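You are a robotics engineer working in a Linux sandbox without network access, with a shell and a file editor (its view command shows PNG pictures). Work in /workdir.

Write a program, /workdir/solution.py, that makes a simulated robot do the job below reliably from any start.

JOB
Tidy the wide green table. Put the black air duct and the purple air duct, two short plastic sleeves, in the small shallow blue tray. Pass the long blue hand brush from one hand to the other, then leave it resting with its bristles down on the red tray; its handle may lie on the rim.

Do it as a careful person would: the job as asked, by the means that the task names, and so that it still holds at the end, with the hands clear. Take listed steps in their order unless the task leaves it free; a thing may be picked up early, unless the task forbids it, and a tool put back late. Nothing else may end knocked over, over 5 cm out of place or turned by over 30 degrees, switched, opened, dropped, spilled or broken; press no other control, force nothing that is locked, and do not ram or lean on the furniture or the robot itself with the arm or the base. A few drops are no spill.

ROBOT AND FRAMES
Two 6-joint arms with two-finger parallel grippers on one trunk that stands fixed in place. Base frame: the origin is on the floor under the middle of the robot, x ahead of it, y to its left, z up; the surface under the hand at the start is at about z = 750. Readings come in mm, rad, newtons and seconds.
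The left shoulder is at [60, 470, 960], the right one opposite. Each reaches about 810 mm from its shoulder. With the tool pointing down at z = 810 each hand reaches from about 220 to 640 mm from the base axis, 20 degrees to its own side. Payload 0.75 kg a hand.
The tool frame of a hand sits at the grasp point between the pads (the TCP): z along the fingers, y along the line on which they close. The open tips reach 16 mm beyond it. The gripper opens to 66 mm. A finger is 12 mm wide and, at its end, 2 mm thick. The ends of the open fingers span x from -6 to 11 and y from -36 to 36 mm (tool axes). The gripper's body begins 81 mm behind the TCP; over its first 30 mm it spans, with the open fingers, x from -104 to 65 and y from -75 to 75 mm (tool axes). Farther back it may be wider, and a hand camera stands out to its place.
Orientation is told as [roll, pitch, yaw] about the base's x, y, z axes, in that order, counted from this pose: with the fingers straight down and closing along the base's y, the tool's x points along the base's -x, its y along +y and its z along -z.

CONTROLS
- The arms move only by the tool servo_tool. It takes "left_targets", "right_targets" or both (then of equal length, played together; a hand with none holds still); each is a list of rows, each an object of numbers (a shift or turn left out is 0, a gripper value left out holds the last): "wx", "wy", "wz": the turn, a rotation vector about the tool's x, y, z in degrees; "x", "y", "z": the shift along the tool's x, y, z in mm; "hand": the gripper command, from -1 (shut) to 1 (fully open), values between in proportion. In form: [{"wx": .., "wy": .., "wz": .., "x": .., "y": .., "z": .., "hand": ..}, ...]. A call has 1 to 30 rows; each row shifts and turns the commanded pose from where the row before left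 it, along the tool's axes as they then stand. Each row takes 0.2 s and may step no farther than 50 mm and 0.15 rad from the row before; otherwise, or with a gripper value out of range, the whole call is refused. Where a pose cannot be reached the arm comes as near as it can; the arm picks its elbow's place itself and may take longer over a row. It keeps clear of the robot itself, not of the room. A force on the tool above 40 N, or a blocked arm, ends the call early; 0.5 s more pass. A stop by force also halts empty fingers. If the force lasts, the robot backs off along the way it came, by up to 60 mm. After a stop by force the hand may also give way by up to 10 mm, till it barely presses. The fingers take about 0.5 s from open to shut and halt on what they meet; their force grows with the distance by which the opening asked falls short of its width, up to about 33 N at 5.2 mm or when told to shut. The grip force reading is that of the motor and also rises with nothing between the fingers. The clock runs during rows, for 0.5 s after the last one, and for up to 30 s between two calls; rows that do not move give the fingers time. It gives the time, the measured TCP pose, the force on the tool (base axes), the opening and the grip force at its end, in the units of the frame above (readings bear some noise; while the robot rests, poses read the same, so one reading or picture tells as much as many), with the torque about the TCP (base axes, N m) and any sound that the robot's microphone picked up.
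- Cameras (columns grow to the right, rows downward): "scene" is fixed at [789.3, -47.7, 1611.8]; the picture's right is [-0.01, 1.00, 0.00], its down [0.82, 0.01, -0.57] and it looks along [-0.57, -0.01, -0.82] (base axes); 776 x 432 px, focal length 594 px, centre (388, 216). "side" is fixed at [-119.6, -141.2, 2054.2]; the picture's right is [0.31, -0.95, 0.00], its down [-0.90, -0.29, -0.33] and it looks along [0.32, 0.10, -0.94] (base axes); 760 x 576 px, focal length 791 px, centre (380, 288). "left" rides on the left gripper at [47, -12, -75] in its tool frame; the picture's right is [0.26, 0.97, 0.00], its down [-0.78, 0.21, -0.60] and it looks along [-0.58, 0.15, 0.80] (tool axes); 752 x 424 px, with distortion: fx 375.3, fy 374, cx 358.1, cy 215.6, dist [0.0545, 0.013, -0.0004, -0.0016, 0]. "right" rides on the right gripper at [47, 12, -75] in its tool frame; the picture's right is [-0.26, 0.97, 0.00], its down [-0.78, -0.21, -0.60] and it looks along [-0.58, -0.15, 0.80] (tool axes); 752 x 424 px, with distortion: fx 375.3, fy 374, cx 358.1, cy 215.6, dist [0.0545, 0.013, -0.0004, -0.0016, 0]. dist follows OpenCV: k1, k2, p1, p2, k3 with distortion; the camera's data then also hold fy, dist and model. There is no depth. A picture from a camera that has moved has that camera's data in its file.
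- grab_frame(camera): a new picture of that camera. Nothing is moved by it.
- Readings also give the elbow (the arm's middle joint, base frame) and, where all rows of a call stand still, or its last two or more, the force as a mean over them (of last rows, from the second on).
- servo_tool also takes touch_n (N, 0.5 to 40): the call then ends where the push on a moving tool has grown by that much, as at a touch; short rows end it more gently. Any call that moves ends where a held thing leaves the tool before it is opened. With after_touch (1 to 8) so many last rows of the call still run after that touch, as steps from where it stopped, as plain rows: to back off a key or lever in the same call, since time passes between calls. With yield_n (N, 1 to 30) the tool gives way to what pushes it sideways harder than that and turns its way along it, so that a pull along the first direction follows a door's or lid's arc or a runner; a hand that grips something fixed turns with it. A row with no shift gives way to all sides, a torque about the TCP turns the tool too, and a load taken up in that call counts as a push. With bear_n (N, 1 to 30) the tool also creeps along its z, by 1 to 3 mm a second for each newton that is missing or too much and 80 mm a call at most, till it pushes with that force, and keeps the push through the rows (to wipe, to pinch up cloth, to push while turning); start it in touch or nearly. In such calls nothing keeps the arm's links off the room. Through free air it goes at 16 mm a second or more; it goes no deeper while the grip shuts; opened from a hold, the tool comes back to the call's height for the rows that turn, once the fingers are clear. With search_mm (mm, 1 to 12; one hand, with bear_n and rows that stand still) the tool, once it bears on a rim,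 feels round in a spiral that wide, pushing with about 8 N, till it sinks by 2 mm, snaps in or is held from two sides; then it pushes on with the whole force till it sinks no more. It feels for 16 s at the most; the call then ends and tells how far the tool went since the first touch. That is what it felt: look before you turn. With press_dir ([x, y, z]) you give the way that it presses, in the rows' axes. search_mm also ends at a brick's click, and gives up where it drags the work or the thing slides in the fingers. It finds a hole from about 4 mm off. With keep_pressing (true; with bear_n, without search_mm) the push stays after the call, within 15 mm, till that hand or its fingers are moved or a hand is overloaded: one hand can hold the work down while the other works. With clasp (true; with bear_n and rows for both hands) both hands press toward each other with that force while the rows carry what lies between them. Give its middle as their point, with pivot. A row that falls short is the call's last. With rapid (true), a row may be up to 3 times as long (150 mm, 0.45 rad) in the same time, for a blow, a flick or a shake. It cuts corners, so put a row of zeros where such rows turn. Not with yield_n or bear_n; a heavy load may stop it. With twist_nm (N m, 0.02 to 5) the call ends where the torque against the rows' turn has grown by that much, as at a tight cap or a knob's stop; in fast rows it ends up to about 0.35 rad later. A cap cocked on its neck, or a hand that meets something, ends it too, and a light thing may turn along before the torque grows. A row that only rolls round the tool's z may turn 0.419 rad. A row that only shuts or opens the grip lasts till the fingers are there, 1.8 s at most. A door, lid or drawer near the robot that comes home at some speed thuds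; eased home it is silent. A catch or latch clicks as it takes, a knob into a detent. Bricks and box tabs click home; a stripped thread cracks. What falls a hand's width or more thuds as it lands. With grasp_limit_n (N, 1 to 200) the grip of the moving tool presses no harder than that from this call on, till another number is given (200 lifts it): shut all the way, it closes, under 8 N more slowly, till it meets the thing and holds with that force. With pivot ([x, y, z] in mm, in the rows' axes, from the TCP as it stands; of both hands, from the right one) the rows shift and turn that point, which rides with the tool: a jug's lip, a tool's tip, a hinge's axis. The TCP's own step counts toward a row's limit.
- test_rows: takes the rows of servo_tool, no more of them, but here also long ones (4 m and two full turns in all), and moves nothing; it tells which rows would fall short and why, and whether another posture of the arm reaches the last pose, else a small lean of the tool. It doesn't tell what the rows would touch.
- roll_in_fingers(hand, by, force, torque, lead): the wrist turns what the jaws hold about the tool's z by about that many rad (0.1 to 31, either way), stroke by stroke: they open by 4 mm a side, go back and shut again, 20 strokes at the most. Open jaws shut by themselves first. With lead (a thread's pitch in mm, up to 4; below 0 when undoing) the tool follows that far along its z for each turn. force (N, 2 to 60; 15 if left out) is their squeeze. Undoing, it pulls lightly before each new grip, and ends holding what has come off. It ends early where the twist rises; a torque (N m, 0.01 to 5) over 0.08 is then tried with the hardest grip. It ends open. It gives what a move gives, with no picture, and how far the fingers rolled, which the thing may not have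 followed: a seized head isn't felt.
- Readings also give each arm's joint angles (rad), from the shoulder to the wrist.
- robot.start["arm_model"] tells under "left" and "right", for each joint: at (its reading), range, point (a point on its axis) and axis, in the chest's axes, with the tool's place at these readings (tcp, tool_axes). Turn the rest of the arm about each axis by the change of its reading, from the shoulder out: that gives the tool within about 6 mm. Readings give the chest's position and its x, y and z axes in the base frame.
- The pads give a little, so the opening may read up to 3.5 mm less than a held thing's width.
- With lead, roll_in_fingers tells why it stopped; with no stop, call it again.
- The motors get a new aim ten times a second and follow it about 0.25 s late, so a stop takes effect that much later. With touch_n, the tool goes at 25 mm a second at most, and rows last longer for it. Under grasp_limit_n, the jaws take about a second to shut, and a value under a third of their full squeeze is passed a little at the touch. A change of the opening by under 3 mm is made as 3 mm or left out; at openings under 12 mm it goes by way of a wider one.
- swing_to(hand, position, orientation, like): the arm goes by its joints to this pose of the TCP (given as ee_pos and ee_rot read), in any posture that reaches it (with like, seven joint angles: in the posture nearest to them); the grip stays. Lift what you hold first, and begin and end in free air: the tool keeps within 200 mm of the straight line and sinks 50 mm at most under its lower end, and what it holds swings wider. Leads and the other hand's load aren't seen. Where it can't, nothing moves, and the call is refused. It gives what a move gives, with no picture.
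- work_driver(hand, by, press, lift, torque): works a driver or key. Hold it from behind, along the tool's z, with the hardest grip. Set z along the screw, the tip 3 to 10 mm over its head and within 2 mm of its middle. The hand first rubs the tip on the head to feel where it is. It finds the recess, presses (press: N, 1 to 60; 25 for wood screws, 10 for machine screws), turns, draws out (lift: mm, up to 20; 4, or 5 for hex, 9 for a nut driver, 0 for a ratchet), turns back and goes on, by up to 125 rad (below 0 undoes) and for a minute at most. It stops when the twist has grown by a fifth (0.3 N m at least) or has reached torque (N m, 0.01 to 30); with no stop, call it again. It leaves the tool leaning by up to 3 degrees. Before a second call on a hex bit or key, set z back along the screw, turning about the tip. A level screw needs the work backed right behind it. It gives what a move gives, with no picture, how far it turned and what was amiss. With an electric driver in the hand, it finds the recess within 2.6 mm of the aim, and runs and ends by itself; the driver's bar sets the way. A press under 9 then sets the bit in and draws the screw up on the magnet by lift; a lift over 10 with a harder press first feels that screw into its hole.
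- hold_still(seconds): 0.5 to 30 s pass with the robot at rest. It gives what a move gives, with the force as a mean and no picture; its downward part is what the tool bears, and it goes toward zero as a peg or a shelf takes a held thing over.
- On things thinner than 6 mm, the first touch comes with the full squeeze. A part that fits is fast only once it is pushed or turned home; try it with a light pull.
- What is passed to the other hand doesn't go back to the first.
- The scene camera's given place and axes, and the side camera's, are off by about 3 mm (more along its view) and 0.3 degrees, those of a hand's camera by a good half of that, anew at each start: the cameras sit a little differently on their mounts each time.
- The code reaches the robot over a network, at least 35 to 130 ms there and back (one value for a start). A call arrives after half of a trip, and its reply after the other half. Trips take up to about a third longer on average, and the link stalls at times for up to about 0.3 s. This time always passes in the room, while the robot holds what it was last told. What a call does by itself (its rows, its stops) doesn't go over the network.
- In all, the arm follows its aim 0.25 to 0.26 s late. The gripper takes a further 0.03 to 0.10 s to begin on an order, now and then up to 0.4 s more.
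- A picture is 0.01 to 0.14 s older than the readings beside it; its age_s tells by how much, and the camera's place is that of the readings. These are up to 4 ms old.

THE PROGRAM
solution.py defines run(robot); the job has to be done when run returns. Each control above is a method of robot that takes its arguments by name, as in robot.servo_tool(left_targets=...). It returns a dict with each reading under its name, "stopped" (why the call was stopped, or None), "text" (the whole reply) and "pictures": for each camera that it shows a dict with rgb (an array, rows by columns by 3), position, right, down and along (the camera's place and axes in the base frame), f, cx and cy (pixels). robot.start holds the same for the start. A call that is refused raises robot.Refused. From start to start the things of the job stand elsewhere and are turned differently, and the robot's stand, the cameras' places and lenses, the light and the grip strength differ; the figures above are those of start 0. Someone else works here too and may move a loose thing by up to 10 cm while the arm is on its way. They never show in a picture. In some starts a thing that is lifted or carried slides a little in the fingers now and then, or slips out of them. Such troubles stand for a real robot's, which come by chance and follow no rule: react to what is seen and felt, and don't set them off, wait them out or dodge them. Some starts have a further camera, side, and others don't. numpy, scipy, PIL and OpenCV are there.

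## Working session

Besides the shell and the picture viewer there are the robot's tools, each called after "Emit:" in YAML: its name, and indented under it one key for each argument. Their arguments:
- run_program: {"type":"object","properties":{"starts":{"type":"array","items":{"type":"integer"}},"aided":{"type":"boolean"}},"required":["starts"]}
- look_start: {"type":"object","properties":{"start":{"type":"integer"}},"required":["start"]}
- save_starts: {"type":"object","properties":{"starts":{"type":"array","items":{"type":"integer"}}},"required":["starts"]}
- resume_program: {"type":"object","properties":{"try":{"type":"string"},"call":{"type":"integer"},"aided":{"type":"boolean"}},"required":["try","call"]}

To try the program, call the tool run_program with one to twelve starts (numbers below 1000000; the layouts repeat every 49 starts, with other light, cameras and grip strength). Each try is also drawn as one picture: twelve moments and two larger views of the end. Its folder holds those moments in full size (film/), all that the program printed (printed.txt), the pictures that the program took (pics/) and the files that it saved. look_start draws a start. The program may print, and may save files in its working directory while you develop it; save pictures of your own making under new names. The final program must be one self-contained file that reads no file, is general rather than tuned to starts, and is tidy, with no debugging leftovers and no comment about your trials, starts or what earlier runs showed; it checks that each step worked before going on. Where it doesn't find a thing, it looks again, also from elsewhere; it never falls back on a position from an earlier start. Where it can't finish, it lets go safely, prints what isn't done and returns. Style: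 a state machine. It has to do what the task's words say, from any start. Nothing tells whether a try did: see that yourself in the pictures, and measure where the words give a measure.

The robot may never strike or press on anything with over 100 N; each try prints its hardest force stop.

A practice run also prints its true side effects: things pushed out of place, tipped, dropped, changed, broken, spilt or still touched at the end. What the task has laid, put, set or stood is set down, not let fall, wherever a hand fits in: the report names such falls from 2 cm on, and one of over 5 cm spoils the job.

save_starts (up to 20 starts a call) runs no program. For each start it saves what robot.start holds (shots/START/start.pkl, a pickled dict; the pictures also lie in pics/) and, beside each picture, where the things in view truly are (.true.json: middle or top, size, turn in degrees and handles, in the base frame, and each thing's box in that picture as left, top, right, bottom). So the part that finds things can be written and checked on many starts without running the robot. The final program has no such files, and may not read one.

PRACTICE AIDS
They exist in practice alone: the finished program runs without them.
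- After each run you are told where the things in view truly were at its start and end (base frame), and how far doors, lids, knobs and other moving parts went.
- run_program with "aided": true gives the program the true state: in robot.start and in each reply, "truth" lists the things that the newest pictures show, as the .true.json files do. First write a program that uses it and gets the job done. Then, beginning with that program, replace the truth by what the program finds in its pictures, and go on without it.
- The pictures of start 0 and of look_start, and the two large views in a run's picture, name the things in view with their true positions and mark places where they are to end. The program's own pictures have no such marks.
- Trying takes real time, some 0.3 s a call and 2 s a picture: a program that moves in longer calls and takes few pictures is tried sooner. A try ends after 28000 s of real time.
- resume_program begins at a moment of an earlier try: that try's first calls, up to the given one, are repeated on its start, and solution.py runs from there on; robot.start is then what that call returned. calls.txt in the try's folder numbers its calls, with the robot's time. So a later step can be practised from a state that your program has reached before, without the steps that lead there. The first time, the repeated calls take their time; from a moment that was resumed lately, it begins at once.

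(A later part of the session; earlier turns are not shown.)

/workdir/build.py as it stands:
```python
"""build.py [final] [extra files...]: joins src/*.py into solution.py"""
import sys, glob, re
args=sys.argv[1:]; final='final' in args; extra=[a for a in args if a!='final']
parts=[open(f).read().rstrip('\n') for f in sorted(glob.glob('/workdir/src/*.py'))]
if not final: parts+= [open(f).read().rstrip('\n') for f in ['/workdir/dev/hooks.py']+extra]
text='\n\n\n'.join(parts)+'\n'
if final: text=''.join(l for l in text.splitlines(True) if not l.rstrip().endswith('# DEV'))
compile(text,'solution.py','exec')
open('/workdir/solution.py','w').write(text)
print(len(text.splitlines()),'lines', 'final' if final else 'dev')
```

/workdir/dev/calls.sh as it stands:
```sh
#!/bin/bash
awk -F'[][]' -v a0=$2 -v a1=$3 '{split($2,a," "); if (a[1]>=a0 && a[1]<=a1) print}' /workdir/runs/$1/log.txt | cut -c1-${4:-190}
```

Emit:
run_program:
  starts: [4001,5226,5234,5235]
  aided: true

```text
start 4001: the program ran to its end; ended at 206 s after 148 calls; force stops 0; side effects: none; picture: runs/055_start4001/film.png
truly, at the start (base frame, mm): air duct middle [284.0, 70.0, 763.0], turned -14.0 degrees; blue tray middle [323.0, 171.0, 764.0], turned -172.0 degrees; air duct middle [327.0, -65.0, 763.0], turned -118.0 degrees; hand brush middle [212.0, -273.0, 789.0], turned 86.0 degrees; red reject tray middle [375.0, -250.0, 785.0], turned -90.0 degrees; trim ring middle [500.0, -358.0, 816.0], turned -90.0 degrees; air duct middle [500.0, -356.0, 799.0], turned -90.0 degrees; impeller middle [500.0, -356.0, 797.0], turned -90.0 degrees; fan power button middle [476.0, 145.0, 773.0], slid to -0.0 (shut 0.0, open 2.0); battery cell middle [495.0, 97.0, 768.0],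 turned -90.0 degrees; fan housing middle [495.0, 141.0, 774.0], turned -90.0 degrees; cell spring middle [495.0, 63.0, 763.0], slid to 1.3 (shut 0.0, open 3.0); motor core middle [500.0, -353.0, 772.0], turned -90.0 degrees; fan power button middle [481.0, -406.0, 773.0], slid to -0.0 (shut 0.0, open 2.0); trim ring middle [595.0, -358.0, 816.0], turned -90.0 degrees; hand fan middle [500.0, -410.0, 774.0], turned -90.0 degrees
truly, at the end (base frame, mm): air duct middle [294.0, 166.0, 767.0], turned -66.0 degrees; blue tray middle [329.0, 171.0, 764.0], turned -172.0 degrees; air duct middle [357.0, 174.0, 767.0], turned -137.0 degrees; hand brush middle [341.0, -214.0, 802.0], turned -92.0 degrees; red reject tray middle [375.0, -249.0, 785.0], turned -90.0 degrees; trim ring middle [500.0, -358.0, 816.0], turned -90.0 degrees; air duct middle [500.0, -356.0, 799.0], turned -90.0 degrees; impeller middle [500.0, -356.0, 797.0], turned -90.0 degrees; fan power button middle [481.0, -406.0, 773.0], slid to -0.0 (shut 0.0, open 2.0); handle cover middle [500.0, -447.0, 781.0], turned -90.0 degrees; hand fan middle [500.0, -410.0, 774.0], turned -90.0 degrees; motor core middle [500.0, -353.0, 772.0], turned -90.0 degrees; handle cover middle [498.0, 286.0, 760.0], turned -6.0 degrees; handle cover middle [504.0, 288.0, 757.0], turned 7.0 degrees; handle cover middle [498.0, 288.0, 751.0], turned 4.0 degrees; handle cover middle [501.0, 286.0, 754.0], turned -3.0 degrees
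truly, parts that move: fan power button slides from 0 (shut) to 2 (open) mm: -0 at the start, -0 to -0 on the way, -0 at the end; cell spring slides from 0 (shut) to 3 (open) mm: 1.3 at the start, -0 to 1.3 on the way, -0 at the end; motor shaft turns from 0 (shut) to 360 (open) degrees: 0 at the start, 0 to 0 on the way, 0 at the end
surv insp appr pick stow veri appr pick stow veri appr pick pull(r74r0Nr-12) appr pick pres(r-56f0F) take lay(l55r43N) veri conf chec
[ 19  32.8] MISS left 0.0 3.0
[ 54  71.1] SLID purple duct [4,3,-1] [-1,0,0]
[ 61  78.0] TRAY blue tray [6,0,0]
[ 91 126.5] NOTE servo_tool 1 right hand : row 1 (row 1: the arm would meet the robot's body; short by 4.0 mm and 0.017 rad)
[116 160.1] MISS left 0.0 4.8
[123 170.9] SLID brush [2,-1,-4] [-0,16,-0]
The job is done.

start 5226: the program ran to its end; ended at 210 s after 146 calls; force stops 0; side effects: none; picture: runs/055_start5226/film.png
truly, at the start (base frame, mm): air duct middle [284.0, 70.0, 763.0], turned -14.0 degrees; blue tray middle [323.0, 171.0, 764.0], turned -172.0 degrees; air duct middle [327.0, -65.0, 763.0], turned -118.0 degrees; hand brush middle [212.0, -273.0, 789.0], turned 86.0 degrees; red reject tray middle [375.0, -250.0, 785.0], turned -90.0 degrees; cell spring middle [495.0, 63.0, 763.0], slid to 1.3 (shut 0.0, open 3.0); battery cell middle [495.0, 97.0, 768.0], turned -90.0 degrees; fan power button middle [476.0, 145.0, 773.0], slid to -0.0 (shut 0.0, open 2.0); fan housing middle [495.0, 141.0, 774.0], turned -90.0 degrees; fan power button middle [470.0, -114.0, 773.0], slid to -0.0 (shut 0.0, open 2.0); fan housing middle [489.0, -120.0, 774.0], turned -95.0 degrees; motor shaft middle [572.0, -55.0, 780.0], turned to 0.0 degrees (shut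 0.0, open 360.0); air duct middle [570.0, 100.0, 763.0], turned -90.0 degrees; motor core middle [572.0, -55.0, 764.0], turned -90.0 degrees; impeller middle [572.0, 205.0, 789.0], turned -90.0 degrees; motor core middle [572.0, 205.0, 764.0], turned -90.0 degrees
truly, at the end (base frame, mm): air duct middle [355.0, 174.0, 767.0], turned 10.0 degrees; blue tray middle [320.0, 171.0, 764.0], turned -172.0 degrees; air duct middle [288.0, 163.0, 767.0], turned -156.0 degrees; hand brush middle [360.0, -288.0, 802.0], turned 98.0 degrees; red reject tray middle [375.0, -250.0, 785.0], turned -90.0 degrees; trim ring middle [500.0, -358.0, 816.0], turned -90.0 degrees; air duct middle [500.0, -356.0, 799.0], turned -90.0 degrees; impeller middle [500.0, -356.0, 797.0], turned -90.0 degrees; fan power button middle [481.0, -406.0, 773.0], slid to -0.0 (shut 0.0, open 2.0); handle cover middle [500.0, -447.0, 781.0], turned -90.0 degrees; hand fan middle [500.0, -410.0, 774.0], turned -90.0 degrees; motor core middle [500.0, -353.0, 772.0], turned -90.0 degrees; handle cover middle [498.0, 286.0, 760.0], turned -6.0 degrees; handle cover middle [504.0, 288.0, 757.0], turned 7.0 degrees; handle cover middle [498.0, 288.0, 751.0], turned 4.0 degrees; trim ring middle [595.0, -358.0, 816.0], turned -90.0 degrees
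truly, parts that move: cell spring slides from 0 (shut) to 3 (open) mm: 1.3 at the start, 1.3 to 1.3 on the way, 1.3 at the end; fan power button slides from 0 (shut) to 2 (open) mm: -0 at the start, -0 to -0 on the way, -0 at the end; motor shaft turns from 0 (shut) to 360 (open) degrees: 0 at the start, 0 to 0 on the way, 0 at the end
surv insp appr pick stow veri appr pick stow veri appr pick pull(r74r0Nr-12) appr pick reco surv appr pick pres(r6r11F) take lay(l-114f50F) veri chec
[ 84 119.8] NOTE servo_tool 3 right hand : row 2 (row 2: the arm would meet the robot's body; short by 3.0 mm and 0.0 rad)
The job is done.

start 5234: the program ran to its end; ended at 233 s after 144 calls; force stops 0; side effects: none; picture: runs/055_start5234/film.png
truly, at the start (base frame, mm): air duct middle [216.0, 78.0, 763.0], turned -71.0 degrees; blue tray middle [335.0, 211.0, 764.0], turned 89.0 degrees; air duct middle [361.0, 73.0, 763.0], turned 67.0 degrees; hand brush middle [210.0, -139.0, 789.0], turned -90.0 degrees; red reject tray middle [325.0, -200.0, 785.0], turned -90.0 degrees; trim ring middle [450.0, -308.0, 816.0], turned -90.0 degrees; fan housing middle [439.0, -70.0, 774.0], turned -95.0 degrees; air duct middle [450.0, -306.0, 799.0], turned -90.0 degrees; impeller middle [450.0, -306.0, 797.0], turned -90.0 degrees; fan power button middle [426.0, 195.0, 773.0], slid to -0.0 (shut 0.0, open 2.0); battery cell middle [445.0, 147.0, 768.0], turned -90.0 degrees; fan housing middle [445.0, 190.0, 774.0], turned -90.0 degrees; impeller middle [505.0, -160.0, 757.0], turned -90.0 degrees; trim ring middle [545.0, -308.0, 816.0], turned -90.0 degrees; fan power button middle [431.0, -356.0, 773.0], slid to -0.0 (shut 0.0, open 2.0); hand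 fan middle [450.0, -361.0, 774.0], turned -90.0 degrees
truly, at the end (base frame, mm): air duct middle [336.0, 179.0, 767.0], turned -41.0 degrees; blue tray middle [335.0, 211.0, 764.0], turned 90.0 degrees; air duct middle [335.0, 243.0, 767.0], turned 158.0 degrees; hand brush middle [328.0, -236.0, 802.0], turned 90.0 degrees; red reject tray middle [325.0, -200.0, 785.0], turned -90.0 degrees; trim ring middle [450.0, -308.0, 816.0], turned -90.0 degrees; handle cover middle [450.0, -397.0, 781.0], turned -90.0 degrees; fan power button middle [431.0, -356.0, 773.0], slid to -0.0 (shut 0.0, open 2.0); air duct middle [450.0, -306.0, 799.0], turned -90.0 degrees; impeller middle [450.0, -306.0, 797.0], turned -90.0 degrees; hand fan middle [450.0, -361.0, 774.0], turned -90.0 degrees; handle cover middle [448.0, 336.0, 760.0], turned -6.0 degrees; handle cover middle [454.0, 338.0, 757.0], turned 7.0 degrees; handle cover middle [451.0, 336.0, 754.0], turned -3.0 degrees; handle cover middle [448.0, 338.0, 751.0], turned 4.0 degrees; trim ring middle [545.0, -308.0, 816.0], turned -90.0 degrees
truly, parts that move: fan power button slides from 0 (shut) to 2 (open) mm: -0 at the start, -0 to -0 on the way, -0 at the end; motor shaft turns from 0 (shut) to 360 (open) degrees: 0 at the start, 0 to 0 on the way, 0 at the end; cell spring slides from 0 (shut) to 3 (open) mm: 1.3 at the start, 1.3 to 1.3 on the way, 1.3 at the end
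surv insp appr pick appr pick stow veri appr pick stow veri appr pick pull(l114r0N) appr pick pres(l6r11F) take lay(r-77f40F) veri chec
[ 78 115.4] NOTE servo_tool 3 left hand : row 3 (row 3: the arm would meet the robot's body; short by 3.0 mm and 0.0 rad)
[ 78 115.4] MISS left 0.0 3.0
The job is done.

start 5235: the program ran to its end; ended at 160 s after 121 calls; force stops 0; side effects: none; picture: runs/055_start5235/film.png
truly, at the start (base frame, mm): air duct middle [236.0, 244.0, 763.0], turned -6.0 degrees; blue tray middle [374.0, 357.0, 764.0], turned 83.0 degrees; air duct middle [380.0, 86.0, 763.0], turned -174.0 degrees; hand brush middle [217.0, -96.0, 789.0], turned -82.0 degrees; red reject tray middle [375.0, -150.0, 785.0], turned -90.0 degrees; fan power button middle [470.0, -14.0, 773.0], slid to -0.0 (shut 0.0, open 2.0); cell spring middle [483.0, -96.0, 764.0], slid to -0.0 (shut 0.0, open 3.0); fan housing middle [489.0, -20.0, 774.0], turned -95.0 degrees; trim ring middle [500.0, -258.0, 816.0], turned -90.0 degrees; air duct middle [500.0, -256.0, 799.0], turned -90.0 degrees; impeller middle [500.0, -256.0, 797.0], turned -90.0 degrees; impeller middle [555.0, -110.0, 757.0], turned -90.0 degrees; motor shaft middle [572.0, 45.0, 780.0], turned to 0.0 degrees (shut 0.0, open 360.0); hand fan middle [500.0, -310.0, 774.0], turned -90.0 degrees; air duct middle [592.0, -35.0, 763.0], turned -90.0 degrees; trim ring middle [595.0, -258.0, 816.0], turned -90.0 degrees
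truly, at the end (base frame, mm): air duct middle [369.0, 324.0, 767.0], turned -27.0 degrees; blue tray middle [374.0, 357.0, 764.0], turned 83.0 degrees; air duct middle [377.0, 386.0, 767.0], turned -135.0 degrees; hand brush middle [373.0, -107.0, 803.0], turned -90.0 degrees; red reject tray middle [375.0, -150.0, 785.0], turned -90.0 degrees; handle cover middle [500.0, -347.0, 781.0], turned -90.0 degrees; fan power button middle [481.0, -306.0, 773.0], slid to -0.0 (shut 0.0, open 2.0); trim ring middle [500.0, -258.0, 816.0], turned -90.0 degrees; handle cover middle [498.0, 386.0, 760.0], turned -6.0 degrees; motor lead middle [523.0, 311.0, 789.0]; hand fan middle [500.0, -310.0, 774.0], turned -90.0 degrees; handle cover middle [504.0, 388.0, 757.0], turned 7.0 degrees; air duct middle [500.0, -256.0, 799.0], turned -90.0 degrees; handle cover middle [501.0, 386.0, 754.0], turned -3.0 degrees; handle cover middle [498.0, 388.0, 751.0], turned 4.0 degrees; impeller middle [500.0, -256.0, 797.0], turned -90.0 degrees
truly, parts that move: fan power button slides from 0 (shut) to 2 (open) mm: -0 at the start, -0 to -0 on the way, -0 at the end; cell spring slides from 0 (shut) to 3 (open) mm: -0 at the start, -0 to 1.3 on the way, -0 at the end; motor shaft turns from 0 (shut) to 360 (open) degrees: 0 at the start, 0 to 0 on the way, 0 at the end
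surv insp appr pick stow veri appr pick appr pick stow veri appr pick pres(r-76f20F) take lay(l49r38N) veri chec
[ 39  46.9] MISS left 26.0 16.8
[ 77 102.6] NOTE servo_tool 3 right hand : row 3 (row 3: the arm would meet the robot's body; short by 4.0 mm and 0.0 rad)
[ 77 102.6] MISS right 0.0 4.7
[ 79 103.9] NOTE servo_tool 1 right hand : row 1 (row 1: the arm would meet the robot's body; short by 5.0 mm and 0.0 rad)
[ 79 103.9] MISS right 0.0 5.0
The job is done.
```

```bash
cd /workdir && dev/calls.sh 055_start5235 30 48 175 | grep -v "scene\| side "
```

```text
[ 30  38.5] == verify black duct left l0 open 57.8 65.9
[ 30  38.5] route left room 31 from [367,324,826] to [350,338,886] 2
[ 32  39.5] pic 12  l[352,337,884]sk[-4,2,-0][1,-0,-4] blue[-3,0,-0]54/54 blake[-2,-0,-0]24/28
[ 32  39.5] == choose black duct left l0 open 57.8 65.9
[ 32  39.5] == approach purple duct left l0 open 57.8 65.9
[ 32  39.5] plans left:0.0 l0;
[ 32  39.5] route left room 40 from [352,337,884] to [374,102,874] 6
[ 34  42.0] pic 13  l[375,105,869]sk[1,2,-1][1,-1,-5] rede[3,-0,0]34/34 pure[1,-1,0]36/40
[ 34  42.0] == pick purple duct left l0 open 57.8 65.9
[ 37  44.6] pic 14  l[386,81,818]sk[1,3,-2][1,-1,-5] rede[4,-1,-0]20/20 pure[1,-1,0]32/35
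[ 39  46.9] MISS left 26.0 16.8
[ 40  48.5] == approach purple duct left l0 open 65.8 65.9
[ 40  48.5] plans left:0.4 l0;
[ 40  48.5] route left room 40 from [384,84,876] to [362,88,874] 6
[ 42  50.5] pic 15  l[363,88,877]sk[0,2,-1][1,-1,-5] rede[4,-0,-0]6/6? blue[-3,0,-0]17/17 pure[1,0,0]39/39
[ 42  50.5] == pick purple duct left l0 open 65.8 65.9
[ 44  52.2] pic 16  l[380,88,814]sk[0,2,-1][1,-1,-5] rede[4,0,-0]2/2? pure[1,-0,0]42/42
```

```bash
cd /workdir && grep -H "MISS" runs/04[2-6]*/log.txt runs/03*/log.txt | awk '$NF>7' | sed 's#runs/##; s#/log.txt##' | tail; grep -c "== pick" runs/04[2-6]*/log.txt runs/03*/log.txt | awk -F: '{s+=$2} END{print s, "picks"}'; grep -n "lag" runs/055_start5235/log.txt | head -5; sed -n 36,42p runs/055_start5235/calls.txt; ls runs/055_start5235/film
```

```text
043_start3530:[ 18  22.5] MISS left 0.0 7.7
045_start3547:[ 39  52.4] MISS left 26.0 8.3
045_start3558:[ 68  93.7] MISS left 26.0 7.4
035_start3225:[ 88 156.1] MISS left 26.0 16.0
036_start3422:[ 94 119.9] MISS right 26.0 19.4
036_start3426:[ 43  59.3] MISS left 26.0 9.3
037_start3434:[ 88 122.8] MISS left 26.0 10.0
037_start3442:[ 94 109.4] MISS left 26.0 7.3
037_start3444:[ 76 111.0] MISS left 26.0 11.1
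037_start3448:[ 75  92.8] MISS left 0.0 16.4
212 picks
36 44.6 s servo_tool
37 44.6 s grab_frame
38 46.1 s servo_tool
39 46.9 s servo_tool
40 48.5 s servo_tool
41 50.5 s servo_tool
42 50.6 s grab_frame
00_0s.png
01_15s.png
02_26s.png
03_37s.png
04_54s.png
05_65s.png
06_76s.png
07_103s.png
08_119s.png
09_141s.png
10_146s.png
11_160s.png
```

```bash
cd /workdir && export OMP_NUM_THREADS=1 OPENBLAS_NUM_THREADS=1 && python3 build.py final && cp solution.py /tmp/solution_final_v3.py && diff /tmp/solution_final_v2.py solution.py; awk 'length>120' solution.py | wc -l; grep -n -i "debug\|DEV\|open(" solution.py | head; python3 -m pyflakes solution.py 2>&1 | head -3; python3 - <<'EOF'
from PIL import Image
ims=[Image.open(f'/workdir/runs/047_start{s}/film.png').crop((0,620,1280,980)) for s in (4316,4211)]
o=Image.new('RGB',(1280,720)); o.paste(ims[0],(0,0)); o.paste(ims[1],(0,360)); o.save('/tmp/ends.png')
EOF
```

```text
2118 lines final
7a8
> import re
656a658,660
> SHORTFALL = re.compile(r"out of reach.*?\(row (\d+):.*?short by ([\d.]+) mm and ([\d.]+) rad")
> 
> 
804,805c808,809
<     def send(self, rows):
<         """Plays the rows; tells whether the arm could follow them all."""
---
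>     def send(self, rows, aims):
>         """Plays the rows, which lead from each aim to the next; tells whether the arm could follow them all."""
810d813
<                 self.aim = self.reading
813c816
<             if reply["stopped"] or "out of reach" in reply["text"]:
---
>             if reply["stopped"]:
815,816c818,824
<                 if reply["stopped"]:
<                     raise Stopped(self, reply["stopped"])
---
>                 raise Stopped(self, reply["stopped"])
>             short = SHORTFALL.search(reply["text"])
>             if short:
>                 row = i + int(short[1])
>                 step = step_between(aims[row], aims[row - 1])
>                 left_over = np.array(short.group(2, 3), float) / (np.linalg.norm(step.reshape(2, 3), axis=1) + 1e-9)
>                 self.aim = nudged(aims[row], min(left_over.max(), 1.0) * step)
817a826
>             self.aim = aims[min(i + 30, len(rows))]
821c830,833
<         """Leads the joints through these angles, each commanded ahead by its expected lag."""
---
>         """Leads the joints through these angles, each commanded ahead by its expected lag.
> 
>         Tells whether the arm went all the way; it may fall a little short.
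>         """
824c836
<         rows, driven = [], np.zeros(6, bool)
---
>         rows, aims, driven = [], [self.aim], np.zeros(6, bool)
831,832c843
<             aim = self.link.forward(q + lag)
<             step = step_between(self.aim, aim)
---
>             step = step_between(aims[-1], self.link.forward(q + lag))
835c846
<                 local = (step.reshape(2, 3) / count) @ self.aim[:3, :3]
---
>                 local = (step.reshape(2, 3) / count) @ aims[-1][:3, :3]
838,839c849,853
<                 self.aim = nudged(self.aim, step / count)
<         if not self.send(rows):
---
>                 aims.append(nudged(aims[-1], step / count))
>         if self.send(rows, aims):
>             self.learn_lag(driven)
>             return True
>         if offset(self.aim, aims[-1], 100) > 10:
841c855
<         self.learn_lag(driven)
---
>         return False
888c902
<             self.follow(self.line(self.q, T, pace))
---
>             followed = self.follow(self.line(self.q, T, pace))
890c904
<             if within is None or miss < within or miss > max(0.7 * before, 6):
---
>             if not followed or within is None or miss < within or miss > max(0.7 * before, 6):
903,904c917,918
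<         if not self.send(rows):
<             self.send(rows[-1:])
---
>         if not self.send(rows, [self.aim] * (len(rows) + 1)):
>             self.send(rows[-1:], [self.aim] * 2)
1010a1025
>         self.platform_margin = 3.0  # grows when the robot stops a hand short of its own body
1014a1030,1031
>         if "robot's body" in reply["text"]:
>             self.platform_margin = min(self.platform_margin + 1.5, 9.0)
1339c1356
<     room = min(gap(points, world.in_the_way(but)), gap(points, [(PLATFORM, np.eye(4), 0.0)]) - 3)
---
>     room = min(gap(points, world.in_the_way(but)), gap(points, [(PLATFORM, np.eye(4), 0.0)]) - world.platform_margin)
2039c2056
<         lay = arm.pose @ arm.grip
---
>         lay, start = brush.pose, brush.pose @ self.grip.pose
2042a2060
>             arm.move(start, pace=6.0)
2046c2064
<             arm.move(shifted(arm.pose, along * (along @ (place - lay)[:3, 3]) + 4 * UP), pace=10.0)
---
>             arm.move(shifted(start, along * (along @ (place - lay)[:3, 3]) + 4 * UP), pace=10.0)
0
920:    def ease_open(self, by):
1774:        arm.ease_open(2 * side)
python3.13: No module named pyflakes
```

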